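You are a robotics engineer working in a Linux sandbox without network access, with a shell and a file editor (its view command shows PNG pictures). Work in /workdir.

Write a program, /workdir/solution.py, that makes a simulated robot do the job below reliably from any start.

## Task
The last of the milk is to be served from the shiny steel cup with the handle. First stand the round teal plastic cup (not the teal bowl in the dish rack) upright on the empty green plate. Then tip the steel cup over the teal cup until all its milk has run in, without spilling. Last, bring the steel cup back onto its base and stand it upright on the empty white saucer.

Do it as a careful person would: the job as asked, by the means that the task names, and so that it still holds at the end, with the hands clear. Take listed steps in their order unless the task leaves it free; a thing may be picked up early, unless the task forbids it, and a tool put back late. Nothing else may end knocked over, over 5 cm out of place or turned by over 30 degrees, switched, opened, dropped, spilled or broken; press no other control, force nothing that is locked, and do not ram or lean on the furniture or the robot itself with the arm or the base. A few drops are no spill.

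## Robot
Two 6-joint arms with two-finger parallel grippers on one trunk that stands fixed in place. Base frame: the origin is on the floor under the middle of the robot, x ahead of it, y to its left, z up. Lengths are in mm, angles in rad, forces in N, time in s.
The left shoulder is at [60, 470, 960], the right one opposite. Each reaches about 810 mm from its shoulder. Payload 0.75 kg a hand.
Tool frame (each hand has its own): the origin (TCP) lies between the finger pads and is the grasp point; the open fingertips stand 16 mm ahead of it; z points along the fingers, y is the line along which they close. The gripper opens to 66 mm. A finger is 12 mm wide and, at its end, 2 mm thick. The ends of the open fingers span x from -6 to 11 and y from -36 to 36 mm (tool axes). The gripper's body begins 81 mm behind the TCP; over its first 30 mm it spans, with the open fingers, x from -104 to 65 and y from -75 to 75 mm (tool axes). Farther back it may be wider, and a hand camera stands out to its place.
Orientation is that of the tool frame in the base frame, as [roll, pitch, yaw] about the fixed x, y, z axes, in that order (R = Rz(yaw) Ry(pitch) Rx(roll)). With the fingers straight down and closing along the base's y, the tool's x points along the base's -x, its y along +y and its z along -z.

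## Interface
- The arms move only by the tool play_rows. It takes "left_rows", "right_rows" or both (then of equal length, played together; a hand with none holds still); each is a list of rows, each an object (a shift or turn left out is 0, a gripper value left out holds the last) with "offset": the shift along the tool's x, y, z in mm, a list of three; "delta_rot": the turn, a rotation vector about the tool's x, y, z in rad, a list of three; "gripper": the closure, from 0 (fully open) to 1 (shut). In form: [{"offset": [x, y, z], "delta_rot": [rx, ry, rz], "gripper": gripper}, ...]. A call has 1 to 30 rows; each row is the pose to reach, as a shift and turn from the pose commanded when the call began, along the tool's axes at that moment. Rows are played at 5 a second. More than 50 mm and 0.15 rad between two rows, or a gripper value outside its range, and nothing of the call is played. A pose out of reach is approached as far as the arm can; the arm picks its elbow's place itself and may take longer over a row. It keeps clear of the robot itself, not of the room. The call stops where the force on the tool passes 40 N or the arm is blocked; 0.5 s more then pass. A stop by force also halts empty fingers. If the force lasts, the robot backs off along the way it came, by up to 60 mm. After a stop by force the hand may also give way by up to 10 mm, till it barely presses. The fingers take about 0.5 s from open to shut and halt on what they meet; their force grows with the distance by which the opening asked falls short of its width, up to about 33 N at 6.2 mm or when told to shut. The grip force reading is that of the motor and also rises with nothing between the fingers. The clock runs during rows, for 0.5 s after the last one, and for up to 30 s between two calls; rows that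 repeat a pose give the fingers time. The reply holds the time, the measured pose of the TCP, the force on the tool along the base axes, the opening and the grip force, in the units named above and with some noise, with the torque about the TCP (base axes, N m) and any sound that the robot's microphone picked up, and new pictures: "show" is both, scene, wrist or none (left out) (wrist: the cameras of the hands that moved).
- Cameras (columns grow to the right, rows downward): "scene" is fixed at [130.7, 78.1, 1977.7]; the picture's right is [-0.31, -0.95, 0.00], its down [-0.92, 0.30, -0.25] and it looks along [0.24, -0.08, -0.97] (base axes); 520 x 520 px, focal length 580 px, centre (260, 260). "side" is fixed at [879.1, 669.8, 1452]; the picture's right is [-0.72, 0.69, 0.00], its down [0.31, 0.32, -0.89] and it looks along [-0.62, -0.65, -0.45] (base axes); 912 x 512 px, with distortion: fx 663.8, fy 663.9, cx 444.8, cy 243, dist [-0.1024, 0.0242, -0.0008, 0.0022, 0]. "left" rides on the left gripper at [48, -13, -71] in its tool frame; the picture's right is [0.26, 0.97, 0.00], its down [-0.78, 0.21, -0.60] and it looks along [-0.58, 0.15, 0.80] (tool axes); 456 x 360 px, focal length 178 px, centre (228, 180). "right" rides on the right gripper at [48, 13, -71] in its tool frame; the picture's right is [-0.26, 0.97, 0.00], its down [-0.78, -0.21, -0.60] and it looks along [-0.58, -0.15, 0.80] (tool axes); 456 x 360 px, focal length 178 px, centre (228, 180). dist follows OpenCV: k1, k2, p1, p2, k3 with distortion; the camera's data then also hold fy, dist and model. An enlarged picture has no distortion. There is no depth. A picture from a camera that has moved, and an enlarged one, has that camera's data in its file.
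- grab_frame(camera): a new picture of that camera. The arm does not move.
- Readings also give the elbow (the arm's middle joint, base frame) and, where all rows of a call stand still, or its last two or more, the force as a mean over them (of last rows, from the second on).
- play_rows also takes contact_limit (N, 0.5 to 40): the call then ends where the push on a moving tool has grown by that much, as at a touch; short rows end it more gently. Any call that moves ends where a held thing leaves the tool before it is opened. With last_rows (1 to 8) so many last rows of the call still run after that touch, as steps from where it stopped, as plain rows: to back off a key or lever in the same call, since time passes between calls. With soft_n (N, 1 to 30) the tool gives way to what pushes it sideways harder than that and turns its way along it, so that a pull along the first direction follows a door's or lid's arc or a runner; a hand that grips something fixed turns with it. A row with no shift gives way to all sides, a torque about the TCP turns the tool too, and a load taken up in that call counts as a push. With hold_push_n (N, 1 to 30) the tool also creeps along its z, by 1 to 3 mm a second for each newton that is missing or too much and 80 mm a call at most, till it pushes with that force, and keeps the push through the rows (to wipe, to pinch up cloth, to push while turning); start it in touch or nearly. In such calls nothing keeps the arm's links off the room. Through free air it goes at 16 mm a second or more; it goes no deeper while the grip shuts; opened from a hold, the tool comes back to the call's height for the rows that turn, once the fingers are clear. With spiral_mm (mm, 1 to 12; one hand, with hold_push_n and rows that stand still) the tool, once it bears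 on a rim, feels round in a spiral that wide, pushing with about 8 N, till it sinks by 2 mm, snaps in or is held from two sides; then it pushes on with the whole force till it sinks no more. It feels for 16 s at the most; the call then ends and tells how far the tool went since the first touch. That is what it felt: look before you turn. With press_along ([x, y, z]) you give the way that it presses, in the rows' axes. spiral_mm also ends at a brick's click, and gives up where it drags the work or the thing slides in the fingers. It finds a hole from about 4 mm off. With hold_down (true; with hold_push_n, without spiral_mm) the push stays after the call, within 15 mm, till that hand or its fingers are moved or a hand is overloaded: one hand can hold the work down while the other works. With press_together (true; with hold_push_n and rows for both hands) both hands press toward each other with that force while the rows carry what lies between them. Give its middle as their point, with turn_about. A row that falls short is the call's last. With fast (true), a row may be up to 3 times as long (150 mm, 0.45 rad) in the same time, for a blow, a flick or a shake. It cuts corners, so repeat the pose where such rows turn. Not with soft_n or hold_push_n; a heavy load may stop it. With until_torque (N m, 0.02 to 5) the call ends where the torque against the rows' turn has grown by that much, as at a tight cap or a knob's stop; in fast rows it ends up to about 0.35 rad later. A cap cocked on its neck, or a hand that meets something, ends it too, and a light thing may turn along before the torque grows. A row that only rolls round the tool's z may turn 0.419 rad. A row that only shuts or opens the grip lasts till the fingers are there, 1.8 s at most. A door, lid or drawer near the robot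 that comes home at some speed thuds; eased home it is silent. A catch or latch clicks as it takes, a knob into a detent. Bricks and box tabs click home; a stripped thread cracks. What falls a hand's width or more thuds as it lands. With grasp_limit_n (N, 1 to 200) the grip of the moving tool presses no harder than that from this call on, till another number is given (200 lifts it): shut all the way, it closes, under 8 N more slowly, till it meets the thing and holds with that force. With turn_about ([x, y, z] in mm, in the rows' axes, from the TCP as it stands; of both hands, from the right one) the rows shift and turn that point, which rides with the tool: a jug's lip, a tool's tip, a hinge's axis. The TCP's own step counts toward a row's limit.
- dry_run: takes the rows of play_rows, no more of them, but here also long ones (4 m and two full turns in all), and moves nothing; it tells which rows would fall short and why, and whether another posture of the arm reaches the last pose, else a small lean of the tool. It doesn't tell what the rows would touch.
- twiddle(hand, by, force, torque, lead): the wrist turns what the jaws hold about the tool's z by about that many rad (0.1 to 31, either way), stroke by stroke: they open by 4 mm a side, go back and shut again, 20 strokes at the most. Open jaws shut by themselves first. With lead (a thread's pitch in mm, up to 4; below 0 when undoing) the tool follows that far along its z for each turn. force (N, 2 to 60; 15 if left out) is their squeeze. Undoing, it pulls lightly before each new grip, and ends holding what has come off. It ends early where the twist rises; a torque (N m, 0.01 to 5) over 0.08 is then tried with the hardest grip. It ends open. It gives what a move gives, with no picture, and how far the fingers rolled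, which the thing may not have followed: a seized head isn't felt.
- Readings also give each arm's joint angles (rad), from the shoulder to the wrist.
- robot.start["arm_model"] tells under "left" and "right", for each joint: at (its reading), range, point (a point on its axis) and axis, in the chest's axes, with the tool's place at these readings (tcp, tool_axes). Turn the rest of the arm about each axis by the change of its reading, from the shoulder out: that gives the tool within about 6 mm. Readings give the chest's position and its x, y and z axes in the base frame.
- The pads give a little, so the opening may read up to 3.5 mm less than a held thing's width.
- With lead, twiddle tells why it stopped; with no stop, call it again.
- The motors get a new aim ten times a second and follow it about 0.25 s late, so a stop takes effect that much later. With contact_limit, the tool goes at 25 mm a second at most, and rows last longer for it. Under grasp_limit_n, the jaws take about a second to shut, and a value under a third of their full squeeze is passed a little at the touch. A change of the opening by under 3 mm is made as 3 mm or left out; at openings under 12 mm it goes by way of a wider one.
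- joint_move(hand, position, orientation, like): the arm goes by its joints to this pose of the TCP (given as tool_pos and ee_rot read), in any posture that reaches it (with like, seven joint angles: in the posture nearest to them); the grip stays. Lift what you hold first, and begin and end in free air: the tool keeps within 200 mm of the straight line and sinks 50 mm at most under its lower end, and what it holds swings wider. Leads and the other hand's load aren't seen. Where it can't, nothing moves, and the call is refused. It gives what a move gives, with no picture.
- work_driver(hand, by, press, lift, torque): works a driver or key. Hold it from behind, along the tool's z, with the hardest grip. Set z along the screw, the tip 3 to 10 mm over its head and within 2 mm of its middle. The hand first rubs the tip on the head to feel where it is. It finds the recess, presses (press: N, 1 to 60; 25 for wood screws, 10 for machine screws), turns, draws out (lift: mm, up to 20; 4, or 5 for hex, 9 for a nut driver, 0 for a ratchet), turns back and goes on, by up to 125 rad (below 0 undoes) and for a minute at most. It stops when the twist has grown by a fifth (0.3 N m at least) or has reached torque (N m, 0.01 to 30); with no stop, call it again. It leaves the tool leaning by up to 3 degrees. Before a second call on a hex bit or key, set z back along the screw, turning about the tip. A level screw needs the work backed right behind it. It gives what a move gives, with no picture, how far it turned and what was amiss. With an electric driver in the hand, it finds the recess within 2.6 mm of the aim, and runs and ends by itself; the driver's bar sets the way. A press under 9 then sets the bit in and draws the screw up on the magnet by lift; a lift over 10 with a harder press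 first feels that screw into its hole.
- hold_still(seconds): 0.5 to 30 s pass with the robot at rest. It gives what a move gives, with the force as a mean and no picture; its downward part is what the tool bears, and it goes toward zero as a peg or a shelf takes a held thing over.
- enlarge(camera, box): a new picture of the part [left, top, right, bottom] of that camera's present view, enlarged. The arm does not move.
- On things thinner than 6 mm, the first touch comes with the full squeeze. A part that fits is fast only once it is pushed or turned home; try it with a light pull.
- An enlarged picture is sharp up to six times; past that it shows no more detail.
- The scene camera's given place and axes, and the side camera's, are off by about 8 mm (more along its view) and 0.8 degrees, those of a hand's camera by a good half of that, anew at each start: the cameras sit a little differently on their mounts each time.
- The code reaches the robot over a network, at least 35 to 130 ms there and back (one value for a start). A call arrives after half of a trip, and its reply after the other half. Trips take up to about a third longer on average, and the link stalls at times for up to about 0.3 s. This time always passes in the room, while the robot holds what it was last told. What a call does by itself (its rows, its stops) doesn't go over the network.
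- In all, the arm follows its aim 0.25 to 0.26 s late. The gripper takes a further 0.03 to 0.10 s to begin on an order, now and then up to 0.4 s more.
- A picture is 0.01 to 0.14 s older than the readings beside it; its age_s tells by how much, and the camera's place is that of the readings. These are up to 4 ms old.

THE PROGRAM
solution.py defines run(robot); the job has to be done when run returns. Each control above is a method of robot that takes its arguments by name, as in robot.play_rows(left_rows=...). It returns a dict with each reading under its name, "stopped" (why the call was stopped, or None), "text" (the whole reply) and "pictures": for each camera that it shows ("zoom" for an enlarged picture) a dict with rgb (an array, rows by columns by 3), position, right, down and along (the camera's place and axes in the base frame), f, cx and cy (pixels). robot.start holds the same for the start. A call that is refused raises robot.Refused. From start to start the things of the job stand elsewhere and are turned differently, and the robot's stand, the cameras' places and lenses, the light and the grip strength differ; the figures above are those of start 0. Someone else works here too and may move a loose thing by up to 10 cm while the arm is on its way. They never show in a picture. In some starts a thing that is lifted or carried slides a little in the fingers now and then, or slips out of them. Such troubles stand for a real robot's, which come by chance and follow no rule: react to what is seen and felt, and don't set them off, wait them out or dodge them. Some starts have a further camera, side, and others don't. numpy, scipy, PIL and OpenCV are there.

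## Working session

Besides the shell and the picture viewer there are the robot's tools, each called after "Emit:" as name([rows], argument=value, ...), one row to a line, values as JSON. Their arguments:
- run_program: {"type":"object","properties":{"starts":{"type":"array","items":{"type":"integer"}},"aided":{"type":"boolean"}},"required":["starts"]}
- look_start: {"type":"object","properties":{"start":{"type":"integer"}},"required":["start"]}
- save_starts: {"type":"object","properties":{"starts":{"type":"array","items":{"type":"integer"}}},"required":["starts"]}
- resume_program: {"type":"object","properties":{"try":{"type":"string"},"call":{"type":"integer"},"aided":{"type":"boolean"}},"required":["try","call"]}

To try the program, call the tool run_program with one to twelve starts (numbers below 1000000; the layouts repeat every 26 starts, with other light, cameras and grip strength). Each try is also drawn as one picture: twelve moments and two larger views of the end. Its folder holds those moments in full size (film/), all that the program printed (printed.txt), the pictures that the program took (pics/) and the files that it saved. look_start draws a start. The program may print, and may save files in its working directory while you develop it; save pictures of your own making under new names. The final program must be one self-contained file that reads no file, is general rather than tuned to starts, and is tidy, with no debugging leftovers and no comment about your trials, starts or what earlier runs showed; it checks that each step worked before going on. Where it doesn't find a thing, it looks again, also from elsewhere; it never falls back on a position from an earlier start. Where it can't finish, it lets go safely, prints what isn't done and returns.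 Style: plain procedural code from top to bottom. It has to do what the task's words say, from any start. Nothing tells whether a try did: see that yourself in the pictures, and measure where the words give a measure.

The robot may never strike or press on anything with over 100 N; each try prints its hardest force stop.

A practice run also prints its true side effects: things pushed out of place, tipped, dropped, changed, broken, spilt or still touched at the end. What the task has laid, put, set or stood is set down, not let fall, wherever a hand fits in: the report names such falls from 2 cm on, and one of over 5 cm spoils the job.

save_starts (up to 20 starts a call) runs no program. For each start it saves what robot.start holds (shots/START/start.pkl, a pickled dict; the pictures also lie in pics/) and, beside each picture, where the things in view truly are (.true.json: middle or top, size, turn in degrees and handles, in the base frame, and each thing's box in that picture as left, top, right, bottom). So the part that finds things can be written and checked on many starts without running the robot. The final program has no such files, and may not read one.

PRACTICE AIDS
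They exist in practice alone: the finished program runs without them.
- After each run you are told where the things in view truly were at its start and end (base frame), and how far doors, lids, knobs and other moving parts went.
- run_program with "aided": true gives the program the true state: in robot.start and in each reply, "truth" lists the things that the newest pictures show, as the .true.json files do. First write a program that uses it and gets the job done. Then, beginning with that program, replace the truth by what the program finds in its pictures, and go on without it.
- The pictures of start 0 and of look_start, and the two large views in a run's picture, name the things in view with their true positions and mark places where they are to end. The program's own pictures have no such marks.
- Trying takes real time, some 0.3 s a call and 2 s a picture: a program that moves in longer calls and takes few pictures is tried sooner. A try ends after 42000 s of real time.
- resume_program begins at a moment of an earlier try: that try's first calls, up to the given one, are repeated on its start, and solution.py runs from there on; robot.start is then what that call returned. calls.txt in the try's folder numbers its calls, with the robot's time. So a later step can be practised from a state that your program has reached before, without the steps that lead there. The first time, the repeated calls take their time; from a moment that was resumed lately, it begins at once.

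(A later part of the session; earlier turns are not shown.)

```bash
cd /workdir && cut -c1-190 runs/030_start8/out.txt | head -230
```

```text
[   0.0 c0] calibrate right
[   5.4 c1]      right 24 [ 378.4 -350.6 1107.7] F [ 0.2 -0.2  6.2] o 65.9 q [20.5 -7.4 89.5  0.1 91.5 -2.2]
[   7.7 c3]      right 8 [ 302.1 -468.8 1159.9] F [7.5 1.1 8.9] o 65.9 q [  0.3 -33.  103.2   0.1  88.3  -0.2]
[   7.7 c4]   -> [ 40.7  13.8 -63.4]
[   7.7 c4] calibrate left
[   9.5 c5]      left 6 [ 379.4  351.3 1109.2] F [ 2.8 -0.9  7.4] o 65.9 q [20.1 -7.1 88.9  0.4 91.9 -2.7]
[  11.8 c7]      left 8 [ 301.   469.8 1159.2] F [ 6.8 -0.7  9.7] o 65.9 q [  0.  -33.1 103.4   0.1  88.4  -0.1]
[  11.8 c8]   -> [ 41.6 -10.5 -66.8]
[  11.8 c8] clear_hands 
[  11.8 c10]   #0 search scene plate 0.97 [ 353.5 -282.9  879.2] yaw 0 lean [-0.1  0.4] moved [  2.2  -1.  -20.8] true [ 364. -290.] foot 900.0 yaw 15 tilt 0
[  11.8 c12]   #1 search scene saucer 0.92 [393.3 102.9 884.3] yaw 0 lean [-0.2  0.6] moved [  3.5   5.5 -15.7] true [406.  96.] foot 900.0 yaw -107 tilt 0
[  11.8 c14]   #2 search scene cup 0.94 [ 662.7 -311.2  902.5] yaw 59 lean [-1.3  0.5] moved [-0.3 -2.8  2.5] true [ 682. -318.] foot 900.0 yaw 34 tilt 0
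[  11.8 c16]   #3 search scene pot 0.00 [732.   21.6 891.8] yaw 0 lean [ 0.2 -0.7] moved [ 1.4  0.7 -8.2] true [ 613.4 -131.6] foot 900.0 yaw 36 tilt 0
[  11.8 c17]   #4 search scene pot 0.46 [ 605.2 -122.3  877. ] yaw -41 lean [-0.3  0.7] moved [  5.2   2.8 -23. ] true [ 613.4 -131.6] foot 900.0 yaw 36 tilt 0
[  11.8 c18]   #5 search scene pot 0.34 [829.7 -83.8 894. ] yaw -42 lean [ 1.8 -1.2] moved [21.  17.2 -6. ] true [ 613.4 -131.6] foot 900.0 yaw 36 tilt 0
[  11.8 c19]   #6 search scene pot 0.15 [563.2 435.6 891.3] yaw -0 lean [ 0.7 -0.6] moved [ 2.  30.7 -8.7] true [ 613.4 -131.6] foot 900.0 yaw 36 tilt 0
[  11.8 c19] overlook 
[  21.7 c20]      left 15 [ 477.9  147.5 1127.6] F [-14.4  12.4 -11.3] o 65.9 q [38.5 18.2 56.2 -2.2 79.3  3.9]
[  21.7 c22]   #7 search left pot 0.41 [637.7 142.2 946.2] yaw 173 lean [ 0.3 -2.9] moved [-24.3   2.2  24.2] true [ 613.4 -131.6] foot 900.0 yaw 36 tilt 0
[  21.7 c23]   #8 search left pot 0.00 [592.3 283.1 852.4] yaw 1 lean [ 1.6 -0.5] moved [ -5.7  11.1 -25.6] true [ 613.4 -131.6] foot 900.0 yaw 36 tilt 0
[  21.7 c24]   #9 search left pot 0.47 [523.6 246.9 948.6] yaw -69 lean [0.4 1.4] moved [-16.4 -15.1  26.6] true [ 613.4 -131.6] foot 900.0 yaw 36 tilt 0
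[  21.7 c25]   #10 search left pot 0.13 [799.8 -66.  895.5] yaw 1 lean [1.6 0.8] moved [22.2  9.5 -4.5] true [ 613.4 -131.6] foot 900.0 yaw 36 tilt 0
[  29.0 c26]      left 15 [ 299.1  468.8 1156.2] F [ 7.2 -0.4  6.8] o 65.9 q [ -0.7 -33.9 104.5   1.2  87.6  -0.8]
[  29.0 c26] overlook 
[  32.6 c27]      right 15 [ 491.3 -226.4 1141.2] F [-14.4  -9.4 -11.2] o 65.9 q [30.  16.2 55.  -1.4 88.2  3.1]
[  32.6 c29]   #11 search right pot 0.70 [ 613.8 -131.3  892.8] yaw 39 lean [-0.5 -0. ] moved [-12.5 -10.1  14.8] true [ 613.4 -131.6] foot 900.0 yaw 36 tilt 0
[  37.8 c30]      right 15 [ 299.2 -468.5 1160. ] F [9.1 0.1 7.1] o 65.9 q [ -0.2 -33.3 103.3   0.7  88.8  -0.1]
[  37.8 c30] take right cup side=0 q=[ 17.8  38.   56.3   1.8  67.2 -42.7]
[  37.8 c30] overlook 
[  42.7 c31]      right 18 [ 585.5 -314.1 1084.3] F [-19.9  -7.2  -8.6] o 65.9 q [16.9 26.2 50.6 -1.  82.7  2.2]
[  42.7 c32]   #12 closer_look right cup 0.78 [ 682.2 -315.6  896.3] yaw 117 lean [ 1.3 -0.2] moved [20.4 -4.3 -3.7] true [ 682. -318.] foot 900.0 yaw 34 tilt 0
[  45.4 c33]      right 6 [ 630.6 -286.  1025.1] F [-26.6  -8.5 -10.2] o 65.9 q [ 17.3  42.2  33.8   1.8  85.7 -42.7]
[  45.4 c34]   #13 closer_look right cup 0.81 [ 684.  -315.7  897.2] yaw 117 lean [ 1.9 -1.4] moved [ 1.8 -0.1  0.9] true [ 682. -318.] foot 900.0 yaw 34 tilt 0
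[  47.2 c35]      right 2 [ 630.9 -285.2 1023.8] F [0.2 0.  2.9] o 30.0 q [ 17.3  42.4  33.7   1.9  85.7 -43. ]
[  48.6 c36]      right 4 [ 637.2 -287.5  983.4] F [27.7  9.1  4.1] o 30.0 q [ 16.5  39.3  47.5   3.3  72.8 -43.6]
[  48.6 c37]   #14 closer_look right cup 0.73 [ 683.5 -316.1  897. ] yaw 116 lean [ 1.8 -0.9] moved [-0.5 -0.4 -0.1] true [ 682. -318.] foot 900.0 yaw 34 tilt 0
[  50.3 c38]      right 4 [ 643.4 -289.   958.8] F [-3.  -0.5  3.5] o 30.0 q [ 16.2  41.1  49.    3.6  69.8 -43.6]
[  51.7 c39]      right 4 [ 646.5 -288.4  944.5] F [-0.2  1.3  4.4] o 30.0 q [ 16.1  42.4  49.5   3.8  68.3 -43.7]
[  54.5 c40]      right 2 [ 646.7 -289.   940. ] F [-13.1  -3.4   0.3] o 5.5 q [ 16.   42.6  49.9   3.7  67.9 -43.7]
[  54.5 c41]   #15 peek taken true [ 684. -311.] foot 899.0 yaw 43 tilt 2 | held [ 682.8 -317.5  897.4] yaw 58 lean [ 0. -0.]
[  54.5 c42]   -> opening 5.5 level -2.6 grasp off [0.9 0.4 4.3]
[  54.5 c42] stand_on plate
[  54.5 c42] carry [ 350.  -284.3  949.4] yaw 76 lean [0. 0.]
[  56.6 c43]      right 6 [ 646.1 -289.3  968. ] F [-18.6  -4.6  -8. ] o 5.5 q [ 16.   42.7  44.2   3.6  73.7 -43.4]
[  62.1 c44]      right 25 [ 306.8 -269.5  996.2] F [10.4  5.8  0.2] o 5.3 q [ 38.  -19.  124.4   2.1  54.1 -40.7]
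[  62.9 c45]      right 1 [ 305.2 -269.2  992. ] F [-0.7  0.   5.2] o 5.3 q [ 38.  -18.6 124.8   2.6  53.9 -40.8]
[  62.9 c46]   #17 peek carried true [ 348. -277.] foot 949.0 yaw 61 tilt 3 | held [ 348.6 -284.7  949.5] yaw 76 lean [-0.  -0.1]
[  62.9 c46]   -> [ 348.6 -284.7  949.5] yaw 76 lean [-0.  -0.1] opening 5.3
[  62.9 c46] post_watch 
[  68.3 c47]      left 22 [ 356.6 -113.4 1062.2] F [-15.6  20.6  -6.4] o 65.9 q [ 53.6  41.6  39.2  36.4  65.3 -50.6]
[  68.3 c47]   -> left [ 356.6 -113.4 1062.2] q=[-53.6  41.4  39.4 -36.4  65.3  50.6]
[  68.3 c47] guide 
[  68.3 c48]   #18 guide left cup 0.81 [ 345.2 -278.3  960.5] yaw 133 lean [-1.6  5.6] moved [-2.7  6.4 10.1] true [ 347. -278.] foot 948.0 yaw 61 tilt 3
[  68.3 c49]   #19 guide left plate 0.96 [ 357.  -288.9  908. ] yaw 0 lean [-1.4  5.6] moved [ 7.  -4.6  8. ] true [ 364. -290.] foot 900.0 yaw 15 tilt 0
[  68.3 c49]   -> place [ 364.9 -293.9  896.7] held [ 348.  -284.8  947.9] yaw 76 lean [-0.3 -0. ]
[  71.9 c50]      right 7 [ 322.5 -277.1  967.8] F [-1.7  0.8  6.1] o 5.3 q [ 34.1 -15.4 126.9   4.8  48.5 -45.6]
[  72.7 c51]      right 1 [ 321.9 -278.8  964.1] F [0.7 1.8 5.6] o 5.3 q [ 33.5 -15.1 127.3   5.8  48.3 -47.3]
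[  72.7 c51] guide 
[  72.7 c52]   #20 guide left cup 0.80 [ 364.6 -298.9  929.2] yaw 76 lean [1.3 5.7] moved [  4.9 -10.7  -3.2] true [ 365. -287.] foot 920.0 yaw 62 tilt 3
[  72.7 c53]   #21 still_there left plate 0.96 [ 356.9 -289.4  908.3] yaw 0 lean [-1.3  5.7] moved [-0.1 -0.5  0.3] true [ 364. -290.] foot 900.0 yaw 15 tilt 0
[  72.7 c53]   -> place [ 359.7 -282.3  898.9] held [ 365.2 -292.2  920.7] yaw 77 lean [2.7 0.1]
[  74.6 c54]      right 3 [ 317.  -267.1  966.8] F [-7.8 -6.4 -4. ] o 5.3 q [ 38.2 -14.  125.3   0.2  50.4 -39.4]
[  74.6 c54] guide 
[  74.6 c55]   #22 guide left cup 0.85 [ 354.9 -271.4  939. ] yaw 136 lean [-1.1  6.1] moved [-5.3 17.8  5.5] true [ 360. -276.] foot 926.0 yaw 61 tilt 1
[  74.6 c56]   #23 still_there left plate 0.96 [ 357.  -289.5  908.3] yaw 0 lean [-1.3  5.6] moved [ 0.  -0.6  0.3] true [ 364. -290.] foot 900.0 yaw 15 tilt 0
[  74.6 c56]   -> place [ 365.  -297.7  893.6] held [ 359.9 -282.7  923.8] yaw 76 lean [0.2 0.5]
[  76.8 c57]      right 4 [ 320.8 -280.8  959.5] F [8.9 6.9 1.5] o 5.3 q [ 35.3 -14.3 127.1   1.3  49.2 -43.5]
[  76.8 c57] guide 
[  76.8 c58]   #24 guide left cup 0.83 [ 358.4 -285.1  934. ] yaw 64 lean [1.2 7.2] moved [0.5 1.9 3.1] true [ 364. -290.] foot 919.0 yaw 62 tilt 1
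[  76.8 c59]   #25 still_there left plate 0.96 [ 356.9 -289.5  908.3] yaw 0 lean [-1.3  5.6] moved [-0.1 -0.6  0.3] true [ 364. -290.] foot 900.0 yaw 15 tilt 0
[  76.8 c59]   -> place [ 364.  -294.1  890.5] held [ 362.9 -294.2  915. ] yaw 77 lean [2.6 1.6]
[  76.8 c59] put_down [ 364.  -294.1  900.5] yaw 76 lean [0. 0.]
[  79.1 c60]      right 4 [ 320.9 -279.8  948.2] F [ 1.6 -0.5  6.3] o 5.3 q [ 37.8 -13.3 128.5  -3.8  46.6 -38.5]
[  79.8 c61]      right 1 [ 321.9 -279.1  947.9] F [ 0.7  0.3 11.2] o 5.3 q [ 37.8 -13.3 128.8  -3.9  45.9 -38.5]
[  80.6 c62]      right 1 [ 322.6 -278.7  947. ] F [-1.9 -1.  13.6] o 5.5 q [ 37.8 -13.3 129.   -4.   45.3 -38.5]
[  81.4 c63]      right 1 [ 322.9 -278.   945.8] F [-1.6 -1.1 16.5] o 5.6 q [ 37.8 -13.2 129.3  -4.   44.6 -38.4]
[  82.2 c64]      right 1 [ 323.2 -277.3  945.2] F [-1.1 -1.7 19.1] o 5.7 q [ 38.  -13.2 129.5  -4.2  44.1 -38.1]
[  82.2 c65]   #26 peek letgo true [ 367. -285.] foot 904.0 yaw 63 tilt 10 | held [ 367.9 -291.8  903.6] yaw 77 lean [ 1.1 -1.8]
[  82.2 c65] let_go [ 367.9 -291.8  903.6] yaw 77 lean [ 1.1 -1.8]
[  83.4 c66]      right 2 [ 321.5 -278.1  936.6] F [-1.4 -0.1  3.9] o 31.9 q [ 38.  -11.9 129.7  -4.   44.  -38.2]
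[  86.2 c67]      right 11 [ 307.3 -280.2 1012.2] F [ 3.2  0.6 -7. ] o 31.8 q [ 39.7 -22.4 124.8  -4.2  54.7 -37. ]
[  88.2 c68]      right 2 [ 306.9 -279.8 1012.5] F [-1.4  0.9 -0.1] o 65.8 q [ 39.7 -22.5 124.8  -4.   54.7 -37. ]
[  88.2 c69]   #27 peek put  | held 
[  88.2 c70]   #28 stand_on left cup 0.83 [ 362.4 -284.4  918.1] yaw 21 lean [-2.3  4.9] moved [4.5 4.3 0.1] true [ 368. -284.] foot 909.0 yaw 73 tilt 0
[  88.2 c70] clear_hands 
[  94.1 c71]      left 23 [ 297.7  469.9 1162.6] F [ 8.2 -0.8  7.4] o 65.9 q [ -0.6 -33.4 102.8   0.8  89.3  -0.3]
[  97.1 c72]      right 12 [ 299.  -469.9 1158.5] F [ 2.3  1.  -7.4] o 65.8 q [ -0.3 -33.5 103.8   0.3  88.5  -0.6]
[  97.1 c73]   #29 find scene plate 0.99 [ 353.9 -282.5  875.8] yaw 0 lean [ 0.3 -0. ] moved [  3.9   1.8 -24.2] true [ 364. -290.] foot 900.0 yaw 15 tilt 0
[  97.1 c74]   #30 find scene saucer 0.91 [393.5 103.4 883.1] yaw 0 lean [-0.1  0.5] moved [  3.7   8.1 -16.9] true [406.  96.] foot 900.0 yaw -107 tilt 0
[  97.1 c75]   #31 find scene cup 0.97 [ 355.8 -279.4  906.3] yaw 29 lean [-0.5 -0. ] moved [-12.   12.4  -3.7] true [ 368. -284.] foot 909.0 yaw 73 tilt 0
[  97.1 c76]   #32 find scene pot 0.45 [ 605.9 -122.1  874.9] yaw 99 lean [-0.3  0.5] moved [ -7.9   9.2 -25.1] true [ 613.4 -131.6] foot 900.0 yaw 36 tilt 0
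[  97.1 c76] take right pot side=0 q=[ 36.   35.   62.9 -26.3  46.8  18.7]
[  97.1 c76] overlook 
[ 105.1 c77]      right 19 [ 525.8 -155.7 1102.8] F [-21.5 -14.5 -14. ] o 65.8 q [34.3 32.5 36.4 -0.9 90.3  1.9]
[ 105.1 c78]   #33 closer_look right pot 0.66 [ 616.2 -131.1  894.1] yaw 39 lean [-0.9 -0.1] moved [20.8 -3.3 -5.9] true [ 613.4 -131.6] foot 900.0 yaw 36 tilt 0
[ 105.1 c78] PRINT Trying again, because the steel cup does not stand as it did
[ 105.1 c78] clear_hands 
[ 111.2 c79]      right 20 [ 301.1 -467.8 1158.5] F [7.8 1.5 8.7] o 65.8 q [  0.  -33.2 103.6   0.6  88.2  -0.2]
[ 111.2 c80]   #34 find scene plate 0.99 [ 354.  -282.5  875.7] yaw 0 lean [ 0.2 -0. ] moved [  4.    1.6 -24.3] true [ 364. -290.] foot 900.0 yaw 15 tilt 0
[ 111.2 c81]   #35 find scene saucer 0.91 [393.4 102.9 884.1] yaw -0 lean [-0.3  0.4] moved [  3.6   7.6 -15.9] true [406.  96.] foot 900.0 yaw -107 tilt 0
[ 111.2 c82]   #36 find scene cup 0.97 [ 355.  -279.2  910. ] yaw 29 lean [-0.2  0.3] moved [-1.   0.1  0. ] true [ 368. -284.] foot 909.0 yaw 73 tilt 0
[ 111.2 c82] take right pot side=0 q=[ 41.1  45.2  49.3 -48.8  63.3  54.4]
[ 111.2 c82] overlook 
[ 117.7 c83]      right 17 [ 529.4 -166.3 1095. ] F [-15.6 -10.8  -8.9] o 65.8 q [33.4 24.4 53.  -1.6 76.5  2.4]
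[ 117.7 c84]   #37 closer_look right pot 0.67 [ 616.7 -131.7  894.2] yaw 39 lean [-1.  -0.2] moved [ 0.5 -0.6 -5.8] true [ 613.4 -131.6] foot 900.0 yaw 36 tilt 0
[ 120.8 c85]      right 6 [ 603.9 -135.  1040.8] F [-19.3 -19.1  -5.6] o 65.8 q [ 43.9  43.9  40.1 -45.7  72.2  47.9]
[ 120.8 c86]   #38 closer_look right pot 0.70 [ 622.6 -140.2  894.8] yaw 39 lean [-1.5 -1.3] moved [ 5.8 -8.5  0.6] true [ 613.4 -131.6] foot 900.0 yaw 36 tilt 0
[ 124.5 c87]      right 2 [ 605.3 -134.2 1042.3] F [-4.8 -4.7  1. ] o 30.2 q [ 44.   44.1  39.9 -46.5  71.9  48.5]
[ 126.3 c88]      right 5 [ 629.9 -151.4 1010. ] F [-16.6 -13.7  -2.4] o 30.2 q [ 41.5  46.9  41.3 -48.4  68.1  49.1]
[ 127.0 c89]      right 1 [ 632.8 -150.1 1016.1] F [-22.1 -19.8  -5. ] o 30.2 q [ 41.4  47.4  39.5 -48.2  68.3  48.4]
[ 127.0 c90]   #39 closer_look right pot 0.57 [ 621.9 -138.6  895.9] yaw 39 lean [-1.3 -1.3] moved [-0.7  1.5  1. ] true [ 613.4 -131.6] foot 900.0 yaw 36 tilt 0
[ 129.2 c91]      right 5 [ 628.  -154.1  996.3] F [18.2 18.6  5.5] o 30.2 q [ 41.4  45.   47.8 -50.5  64.3  54. ]
[ 130.9 c92]      right 5 [ 628.3 -155.3  988.2] F [-14.9  -9.1   5.9] o 30.1 q [ 41.3  44.3  51.1 -51.8  61.7  56.9]
[ 132.1 c93]      right 3 [ 628.6 -155.2  988. ] F [-17.5  -8.5  11.3] o 30.0 q [ 41.2  44.5  50.6 -51.4  62.   56.3]
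[ 133.2 c94]      right 3 [ 628.8 -155.5  987.9] F [ 9.5 20.4 26.4] o 30.2 q [ 41.2  44.5  50.6 -51.3  62.1  56.1]
[ 134.4 c95]      right 3 [ 629.  -155.6  987.6] F [-5.3  8.5 25.3] o 30.1 q [ 41.2  44.4  50.8 -51.5  61.8  56.3]
[ 135.9 c96]    !! stopped in row 3 (right hand): the force on the tool passed its limit at 40 N (the readings are from after the stop); the commanded pose is now the measured one ['stopped 
[ 135.9 c96]      right 3 [ 628.8 -155.3  987.9] F [-5.2 -3.5 -0.3] o 30.0 q [ 41.2  44.4  50.9 -51.6  61.7  56.5]
[ 135.9 c96] PRINT Trying again, because the right arm was stopped: stopped in row 3 (right hand): the force on the tool passed its limit at 40 N (the readings are from after the stop); the 
[ 135.9 c96] clear_hands 
[ 138.7 c97]      right 11 [ 620.5 -148.9 1095. ] F [-0.2 -0.5 -6.3] o 30.2 q [ 42.3  41.5  37.4 -48.1  69.3  48.2]
[ 140.3 c98]      right 2 [ 620.3 -149.1 1096.9] F [-14.8 -14.4  -7.7] o 65.9 q [ 42.3  41.5  37.  -48.1  69.6  48.1]
[ 145.3 c99]      right 22 [ 298.6 -472.9 1159.8] F [7.  2.1 6.8] o 65.9 q [ -1.2 -34.  104.    0.6  87.9  -1.1]
[ 145.3 c100]   #40 find scene plate 0.99 [ 354.  -282.5  875.7] yaw 0 lean [ 0.3 -0. ] moved [  3.9   1.6 -24.3] true [ 364. -290.] foot 900.0 yaw 15 tilt 0
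[ 145.3 c101]   #41 find scene saucer 0.91 [393.5 103.4 883.1] yaw -0 lean [-0.1  0.5] moved [  3.6   8.2 -16.9] true [406.  96.] foot 900.0 yaw -107 tilt 0
[ 145.3 c102]   #42 find scene cup 0.96 [ 355.1 -279.1  909.3] yaw 28 lean [-0.2  0.3] moved [-0.6 -0.2 -0.7] true [ 368. -284.] foot 909.0 yaw 73 tilt 0
[ 145.3 c103]   #43 find scene pot 0.00 [ 609.  -123.3  876.1] yaw 39 lean [ 0.4 -0.3] moved [ -7.2   7.7 -23.9] true [ 617.4 -133.6] foot 900.0 yaw 36 tilt 0
[ 145.3 c105]   #44 search scene pot 0.00 [724.1  16.5 910.8] yaw 0 lean [ 0.  -0.5] moved [-6.5 -4.4 10.8] true [ 617.4 -133.6] foot 900.0 yaw 36 tilt 0
[ 145.3 c106]   #45 search scene pot 0.42 [ 606.6 -124.5  883.3] yaw -42 lean [ 0.5 -0.1] moved [  6.7   0.6 -16.7] true [ 617.4 -133.6] foot 900.0 yaw 36 tilt 0
[ 145.3 c107]   #46 search scene pot 0.00 [813.9 -88.6 899.2] yaw -0 lean [-0.2 -0.6] moved [ 2.7 12.3 -0.8] true [ 617.4 -133.6] foot 900.0 yaw 36 tilt 0
[ 145.3 c108]   #47 search scene pot 0.15 [558.2 421.4 907.9] yaw -0 lean [-1.2 -1.2] moved [-2.9 16.5  7.9] true [ 617.4 -133.6] foot 900.0 yaw 36 tilt 0
[ 145.3 c108] overlook 
[ 154.2 c109]      right 15 [ 491.3 -176.6 1126.8] F [-12.1  -8.9  -7. ] o 65.9 q [34.8 16.9 58.4 -1.5 78.8  3.4]
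[ 154.2 c111]   #48 search right pot 0.67 [ 620.2 -133.7  893.4] yaw 39 lean [-1.2  0.1] moved [-15.   -6.8  15.4] true [ 617.4 -133.6] foot 900.0 yaw 36 tilt 0
[ 159.7 c112]      right 15 [ 302.1 -469.4 1156.1] F [8.7 0.4 6.9] o 65.9 q [ -0.8 -33.3 104.2   1.1  87.5  -0.8]
[ 159.7 c112] take right pot side=0 q=[ 40.7  45.7  48.4 -48.5  63.4  53.8]
[ 159.7 c112] overlook 
[ 165.1 c113]      right 17 [ 532.2 -167.  1093.4] F [-16.7 -11.3  -9.1] o 65.9 q [33.2 24.7 52.8 -1.6 76.2  2.6]
[ 165.1 c114]   #49 closer_look right pot 0.66 [ 620.1 -133.   894.1] yaw 39 lean [-1.1 -0.4] moved [-0.2  0.7 -5.9] true [ 617.4 -133.6] foot 900.0 yaw 36 tilt 0
[ 168.3 c115]      right 6 [ 607.9 -136.  1039.4] F [-19.9 -18.2  -5.8] o 65.9 q [ 43.7  45.6  37.2 -45.6  73.4  46.9]
[ 168.3 c116]   #50 closer_look right pot 0.71 [ 625.2 -141.7  894.9] yaw 38 lean [-1.6 -1.3] moved [ 5.1 -8.6  0.8] true [ 617.4 -133.6] foot 900.0 yaw 36 tilt 0
[ 172.2 c117]      right 2 [ 609.4 -134.9 1040.5] F [-14.1 -13.6  -3.8] o 30.1 q [ 43.8  45.8  37.  -46.1  73.   47.2]
[ 173.8 c118]      right 5 [ 632.3 -154.7 1013. ] F [-4.3 -3.4  2.2] o 30.1 q [ 41.   47.6  39.3 -47.6  69.3  47.9]
[ 173.8 c119]   #51 closer_look right pot 0.70 [ 620.3 -141.1  896.4] yaw 38 lean [-2.4  0.1] moved [-4.8  0.6  1.5] true [ 617.4 -133.6] foot 900.0 yaw 36 tilt 0
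[ 175.2 c120]      right 1 [ 631.9 -149.2 1015. ] F [-21.9 -20.2  -5.8] o 30.1 q [ 41.7  49.4  35.6 -48.   71.3  46.5]
[ 175.2 c121]   #52 closer_look right pot 0.74 [ 621.7 -142.   896.2] yaw 39 lean [-3.4 -0.6] moved [ 1.4 -0.9 -0.2] true [ 617.4 -133.6] foot 900.0 yaw 36 tilt 0
[ 177.2 c122]      right 4 [ 630.  -152.9  994.8] F [19.6 20.7  4.1] o 30.1 q [ 41.5  46.9  44.5 -50.   66.3  50.7]
[ 178.7 c123]      right 5 [ 630.8 -156.6  988.8] F [19.2 20.8  7.4] o 30.4 q [ 41.2  46.1  47.4 -51.1  64.5  54.1]
[ 180.0 c124]      right 3 [ 630.7 -157.4  989.5] F [-7.5 -3.8 10.8] o 30.5 q [ 41.3  45.6  48.6 -52.1  63.8  54.9]
[ 181.2 c125]      right 3 [ 630.8 -157.5  989.3] F [-12.9  -6.7  12.5] o 30.4 q [ 41.2  46.2  47.1 -51.2  64.9  53.4]
[ 182.5 c126]    !! stopped in row 3 (right hand): the force on the tool passed its limit at 40 N (the readings are from after the stop); the commanded pose is now the measured one ['stopped
[ 182.5 c126]      right 3 [ 630.8 -157.   989.4] F [-7.9 -6.3 -3.2] o 30.0 q [ 41.2  45.9  47.9 -51.4  64.2  53.5]
[ 182.5 c126] PRINT Trying again, because the right arm was stopped: stopped in row 3 (right hand): the force on the tool passed its limit at 40 N (the readings are from after the stop); the
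[ 182.5 c126] clear_hands 
[ 185.4 c127]      right 11 [ 624.3 -148.6 1093.9] F [11.6 11.5 -0.4] o 30.1 q [ 42.3  45.5  29.8 -48.   73.4  43.7]
[ 187.4 c128]      right 2 [ 624.2 -148.8 1092.3] F [6.5 5.7 3.3] o 65.9 q [ 42.3  45.3  30.5 -48.   73.2  44. ]
[ 192.6 c129]      right 23 [ 297.  -472.4 1161.3] F [7.6 1.3 7.1] o 65.9 q [ -1.8 -34.3 103.9   1.4  88.2  -1.5]
[ 192.6 c130]   #53 find scene plate 0.99 [ 354.  -282.6  875.8] yaw 0 lean [0.2 0. ] moved [  3.9   1.6 -24.2] true [ 364. -290.] foot 900.0 yaw 15 tilt 0
[ 192.6 c131]   #54 find scene saucer 0.91 [393.4 103.  883.9] yaw -0 lean [-0.3  0.4] moved [  3.6   7.7 -16.1] true [406.  96.] foot 900.0 yaw -107 tilt 0
[ 192.6 c132]   #55 find scene cup 0.96 [ 354.9 -279.2  909.9] yaw 28 lean [-0.2  0.3] moved [-0.7 -0.3 -0.1] true [ 368. -284.] foot 909.0 yaw 73 tilt 0
[ 192.6 c133]   #56 find scene pot 0.46 [ 612.5 -124.4  872.3] yaw -42 lean [0.4 0. ] moved [ -7.8   9.3 -27.7] true [ 619.3 -135.3] foot 900.0 yaw 35 tilt 0
[ 192.6 c133] take right pot side=0 q=[30.5 34.9 63.1 19.  43.1 -6.6]
[ 192.6 c133] overlook 
[ 200.2 c134]      right 17 [ 514.3 -165.9 1091.5] F [-15.9  -9.8  -7.5] o 65.9 q [34.2 21.1 58.8 -1.3 74.2  2.4]
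[ 200.2 c135]   #57 closer_look right pot 0.00 [ 623.1 -133.1  894.7] yaw -41 lean [-1.  -0.3] moved [22.1 -2.6 -5.3] true [ 619.3 -135.3] foot 900.0 yaw 35 tilt 0
[ 200.2 c136]   #58 closer_look right pot 0.56 [ 621.8 -135.8  895.1] yaw -41 lean [-1.  -0.2] moved [20.8 -5.3 -4.9] true [ 619.3 -135.3] foot 900.0 yaw 35 tilt 0
[ 204.2 c137]      right 4 [ 605.4 -134.5 1048.8] F [-19.6  -9.6  -4.5] o 65.9 q [26.6 34.1 51.6 19.2 56.7 -7.3]
[ 204.2 c138]   #59 closer_look right pot 0.56 [ 623.8 -134.4  896.8] yaw -42 lean [-0.3  0.7] moved [2.1 1.4 1.7] true [ 619.3 -135.3] foot 900.0 yaw 35 tilt 0
[ 207.8 c139]      right 2 [ 608.1 -133.8 1049.7] F [-8.7 -3.9 -0.6] o 29.7 q [26.6 34.3 51.5 19.6 56.  -7.8]
[ 209.4 c140]      right 5 [ 620.  -116.6 1015.6] F [-22.1 -11.3  -5.7] o 29.7 q [27.9 39.9 47.5 17.7 54.7 -4.5]
[ 209.4 c141]   #60 closer_look right pot 0.59 [ 621.8 -136.9  898. ] yaw -43 lean [-1.4  0.3] moved [-2.1 -2.5  1.2] true [ 619.3 -135.3] foot 900.0 yaw 35 tilt 0
[ 210.8 c142]      right 1 [ 619.8 -115.7 1017.3] F [-17.   -8.5  -8.7] o 29.7 q [28.6 40.  46.6 15.1 55.2 -2.9]
[ 210.8 c143]   #61 closer_look right pot 0.61 [ 622.2 -137.6  898.3] yaw -42 lean [-1.6  0. ] moved [ 0.4 -0.7  0.3] true [ 619.3 -135.3] foot 900.0 yaw 35 tilt 0
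[ 212.8 c144]      right 4 [ 615.3 -111.8  987.4] F [22.1 11.7  1.7] o 29.7 q [28.8 39.9 52.5 17.4 50.2 -6.3]
[ 214.1 c145]      right 3 [ 615.  -110.5  981.7] F [25.5 13.2  3.1] o 29.7 q [29.  39.5 54.7 17.8 47.6 -7. ]
[ 215.2 c146]      right 2 [ 614.  -109.5  982. ] F [23.7 12.9  2. ] o 4.8 q [29.1 39.3 55.1 18.2 47.4 -7.3]
[ 215.2 c147]   #62 peek taken true [ 624.1 -132.5] foot 899.0 yaw 44 tilt 2 | held [ 622.2 -135.4  897.6] yaw -42 lean [0. 0.]
[ 215.2 c148]   -> opening 4.8 level -2.4 grasp off [-1.7  0.7 -1.8]
[ 215.2 c148] slide [ 601.  -130.5  900. ] yaw -90 lean [0. 0.]
[ 220.3 c149]      right 22 [ 618.3 -111.   985.5] F [-19.1 -19.5  -2. ] o 3.2 q [ 40.1  45.4  43.5 -29.5  60.   67.7]
[ 220.3 c150]   #64 peek slid true [ 611.  -135.3] foot 897.0 yaw 1 tilt 8 | held [ 605.  -134.7  901.1] yaw -90 lean [-0.3 -0.4]
[ 220.3 c150]   -> [ 605.  -134.7  901.1] yaw -90 lean [-0.3 -0.4] opening 3.2
[ 220.3 c150] put_down [ 605.  -134.7  901.1] yaw -90 lean [0. 0.]
[ 221.2 c151]      right 1 [ 618.4 -110.8  985.5] F [-4.5 -4.5  5. ] o 3.2 q [ 40.1  45.5  43.2 -29.5  60.2  67.9]
[ 221.9 c152]      right 1 [ 619.4 -109.9  985. ] F [12.8 10.9 14.3] o 3.4 q [ 40.1  45.5  43.5 -29.5  59.4  67.9]
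[ 222.7 c153]      right 1 [ 619.9 -109.8  984.7] F [15.7 13.5 15. ] o 3.4 q [ 40.1  45.4  43.8 -29.8  59.   68.1]
[ 223.4 c154]      right 1 [ 619.8 -110.   984.7] F [15.4 13.9 16.6] o 3.5 q [ 40.1  45.1  44.6 -30.   58.4  68.4]
[ 223.4 c155]   #65 peek letgo true [ 612.  -134.3] foot 897.0 yaw 1 tilt 8 | held [ 607.9 -133.2  899.9] yaw -90 lean [ 0.1 -1.3]
[ 223.4 c155] let_go [ 607.9 -133.2  899.9] yaw -90 lean [ 0.1 -1.3]
[ 225.3 c156]      right 2 [ 620.9 -111.2  987.6] F [-2.5 -1.5  0.9] o 32.3 q [ 40.1  45.1  44.3 -30.4  58.6  68.3]
[ 228.1 c157]      right 11 [ 608.4 -124.7 1071.2] F [11.7 11.2  0.5] o 32.3 q [ 39.5  37.9  42.1 -27.3  63.3  65. ]
[ 229.6 c158]      right 2 [ 608.  -124.6 1072.5] F [-8.9 -7.5 -4.9] o 65.9 q [ 39.5  37.8  42.1 -27.3  63.3  65. ]
[ 229.6 c159]   #66 peek put  | held 
[ 229.6 c159] clear_hands 
[ 234.5 c160]      right 21 [ 298.1 -471.5 1161.9] F [8.  1.3 8.1] o 65.9 q [ -0.8 -33.9 103.5   0.5  88.4  -0.5]
[ 234.5 c161]   #67 find scene plate 0.99 [ 354.  -282.5  875.7] yaw 0 lean [ 0.3 -0. ] moved [  4.    1.6 -24.3] true [ 364. -290.] foot 900.0 yaw 15 tilt 0
[ 234.5 c162]   #68 find scene saucer 0.91 [393.5 103.4 883.1] yaw -0 lean [-0.1  0.5] moved [  3.7   8.1 -16.9] true [406.  96.] foot 900.0 yaw -107 tilt 0
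[ 234.5 c163]   #69 find scene cup 0.97 [ 355.2 -279.3  907.3] yaw 29 lean [-0.3  0.5] moved [-0.4 -0.4 -2.7] true [ 368. -284.] foot 909.0 yaw 73 tilt 0
[ 234.5 c164]   #70 find scene pot 0.00 [ 604.6 -127.2  875. ] yaw -90 lean [ 0.5 -0.1] moved [ -3.3   6.  -25. ] true [ 612.  -137.6] foot 900.0 yaw 2 tilt 0
[ 234.5 c166]   #71 search scene pot 0.38 [718.7   8.9 928.7] yaw 132 lean [-0.2 -0.1] moved [-19.5 -12.   28.7] true [ 612.  -137.6] foot 900.0 yaw 2 tilt 0
[ 234.5 c167]   #72 search scene pot 0.00 [ 604.3 -127.4  876. ] yaw -0 lean [ 0.4 -0.1] moved [  6.8   0.2 -24. ] true [ 612.  -137.6] foot 900.0 yaw 2 tilt 0
[ 234.5 c168]   #73 search scene pot 0.00 [817.9 -91.8 888.9] yaw 0 lean [-0.3 -1.3] moved [  6.7   9.1 -11.1] true [ 612.  -137.6] foot 900.0 yaw 2 tilt 0
[ 234.5 c169]   #74 search scene pot 0.13 [561.6 438.8 886.3] yaw -0 lean [0.6 0.8] moved [-12.7   7.6 -13.7] true [ 612.  -137.6] foot 900.0 yaw 2 tilt 0
[ 234.5 c169] overlook 
[ 242.9 c170]      right 15 [ 484.  -178.7 1124.7] F [-12.8  -9.7  -7.5] o 65.9 q [35.2 14.8 61.8 -1.9 77.2  3.7]
[ 242.9 c172]   #75 search right pot 0.70 [ 618.8 -134.4  890.1] yaw 3 lean [ 0.8 -0.1] moved [-12.1  -3.3  12.1] true [ 612.  -137.6] foot 900.0 yaw 2 tilt 0
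[ 247.7 c173]      right 14 [ 302.7 -470.8 1158.1] F [8.9 0.9 7.2] o 65.9 q [ -1.3 -33.1 103.6   1.4  87.9  -1.6]
[ 247.7 c173] take right pot side=0 q=[ 22.1  42.5  54.1  48.   57.2 -51.6]
[ 247.7 c173] overlook 
[ 252.8 c174]      right 17 [ 532.5 -167.2 1091.2] F [-16.8 -10.9  -8.2] o 65.9 q [33.3 25.1 52.6 -1.7 76.5  2.5]
[ 252.8 c175]   #76 closer_look right pot 0.66 [ 615.6 -137.1  893.6] yaw 4 lean [-1.3  0.8] moved [-3.2 -2.7 -6.4] true [ 612.  -137.6] foot 900.0 yaw 2 tilt 0
[ 256.3 c176]      right 7 [ 603.  -144.5 1042.5] F [-21.6  -6.9  -3.3] o 65.9 q [ 19.1  38.6  49.5  45.5  65.8 -47.6]
[ 256.3 c177]   #77 closer_look right pot 0.72 [ 617.4 -136.6  899.5] yaw 4 lean [-0.4 -1.5] moved [1.8 0.5 5.9] true [ 612.  -137.6] foot 900.0 yaw 2 tilt 0
[ 258.5 c178]      right 2 [ 604.  -144.3 1043.6] F [-21.8  -6.7  -5.4] o 30.0 q [ 19.   38.8  49.3  46.3  65.8 -47.8]
[ 259.8 c179]      right 4 [ 608.  -120.6 1016.4] F [-21.9  -9.6  -3.6] o 30.0 q [ 21.4  42.3  47.7  44.8  62.6 -48.1]
[ 259.8 c180]   #78 closer_look right pot 0.73 [ 617.8 -135.9  898.8] yaw 3 lean [-0.  -1.9] moved [ 0.4  0.7 -0.7] true [ 612.  -137.6] foot 900.0 yaw 2 tilt 0
[ 261.8 c181]      right 4 [ 606.3 -117.8  999.3] F [22.9  6.7  4.9] o 30.0 q [ 21.8  40.4  55.3  48.4  56.1 -53.2]
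[ 263.6 c182]      right 6 [ 604.1 -115.   988.9] F [ 9.2 -0.2 15.8] o 29.5 q [ 22.2  40.3  57.5  49.5  54.3 -56.2]
[ 264.6 c183]      right 2 [ 603.4 -114.9  988.5] F [ 0.4 -3.5 13.3] o 30.1 q [ 22.3  40.3  57.4  49.   54.4 -55.6]
[ 265.6 c184]      right 2 [ 602.4 -114.6  988.7] F [ 6.6  0.  17.9] o 30.2 q [ 22.3  40.3  57.4  49.   54.8 -55.3]
[ 266.5 c185]      right 2 [ 602.5 -114.5  989. ] F [25.1  6.2 27.6] o 30.1 q [ 22.2  40.3  57.5  49.4  54.6 -55.3]
[ 267.6 c186]    !! stopped in row 2 (right hand): the force on the tool passed its limit at 40 N (the readings are from after the stop); the commanded pose is now the measured one ['stopped
[ 267.6 c186]      right 2 [ 602.5 -114.2  989.1] F [-11.2  -3.7  -3.4] o 29.8 q [ 22.2  40.3  57.6  49.6  54.6 -55.2]
[ 267.6 c186] PRINT Trying again, because the right arm was stopped: stopped in row 2 (right hand): the force on the tool passed its limit at 40 N (the readings are from after the stop); the
[ 267.6 c186] clear_hands 
[ 270.4 c187]      right 11 [ 601.7 -123.3 1098.7] F [21.   8.4  3.7] o 30.0 q [ 21.4  35.5  47.2  45.7  61.4 -48. ]
[ 271.5 c188]      right 2 [ 601.7 -124.2 1098.1] F [27.   9.8  7. ] o 65.9 q [ 21.3  35.1  47.9  45.8  60.9 -48.1]
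[ 276.1 c189]      right 20 [ 299.3 -469.2 1161.5] F [8.5 0.7 6.7] o 65.9 q [ -0.6 -33.6 103.4   0.9  88.4  -0.7]
[ 276.1 c190]   #79 find scene plate 0.99 [ 354.  -282.5  875.7] yaw 0 lean [ 0.2 -0. ] moved [  4.    1.6 -24.3] true [ 364. -290.] foot 900.0 yaw 15 tilt 0
[ 276.1 c191]   #80 find scene saucer 0.91 [393.5 103.4 883.1] yaw -0 lean [-0.   0.5] moved [  3.7   8.1 -16.9] true [406.  96.] foot 900.0 yaw -107 tilt 0
```

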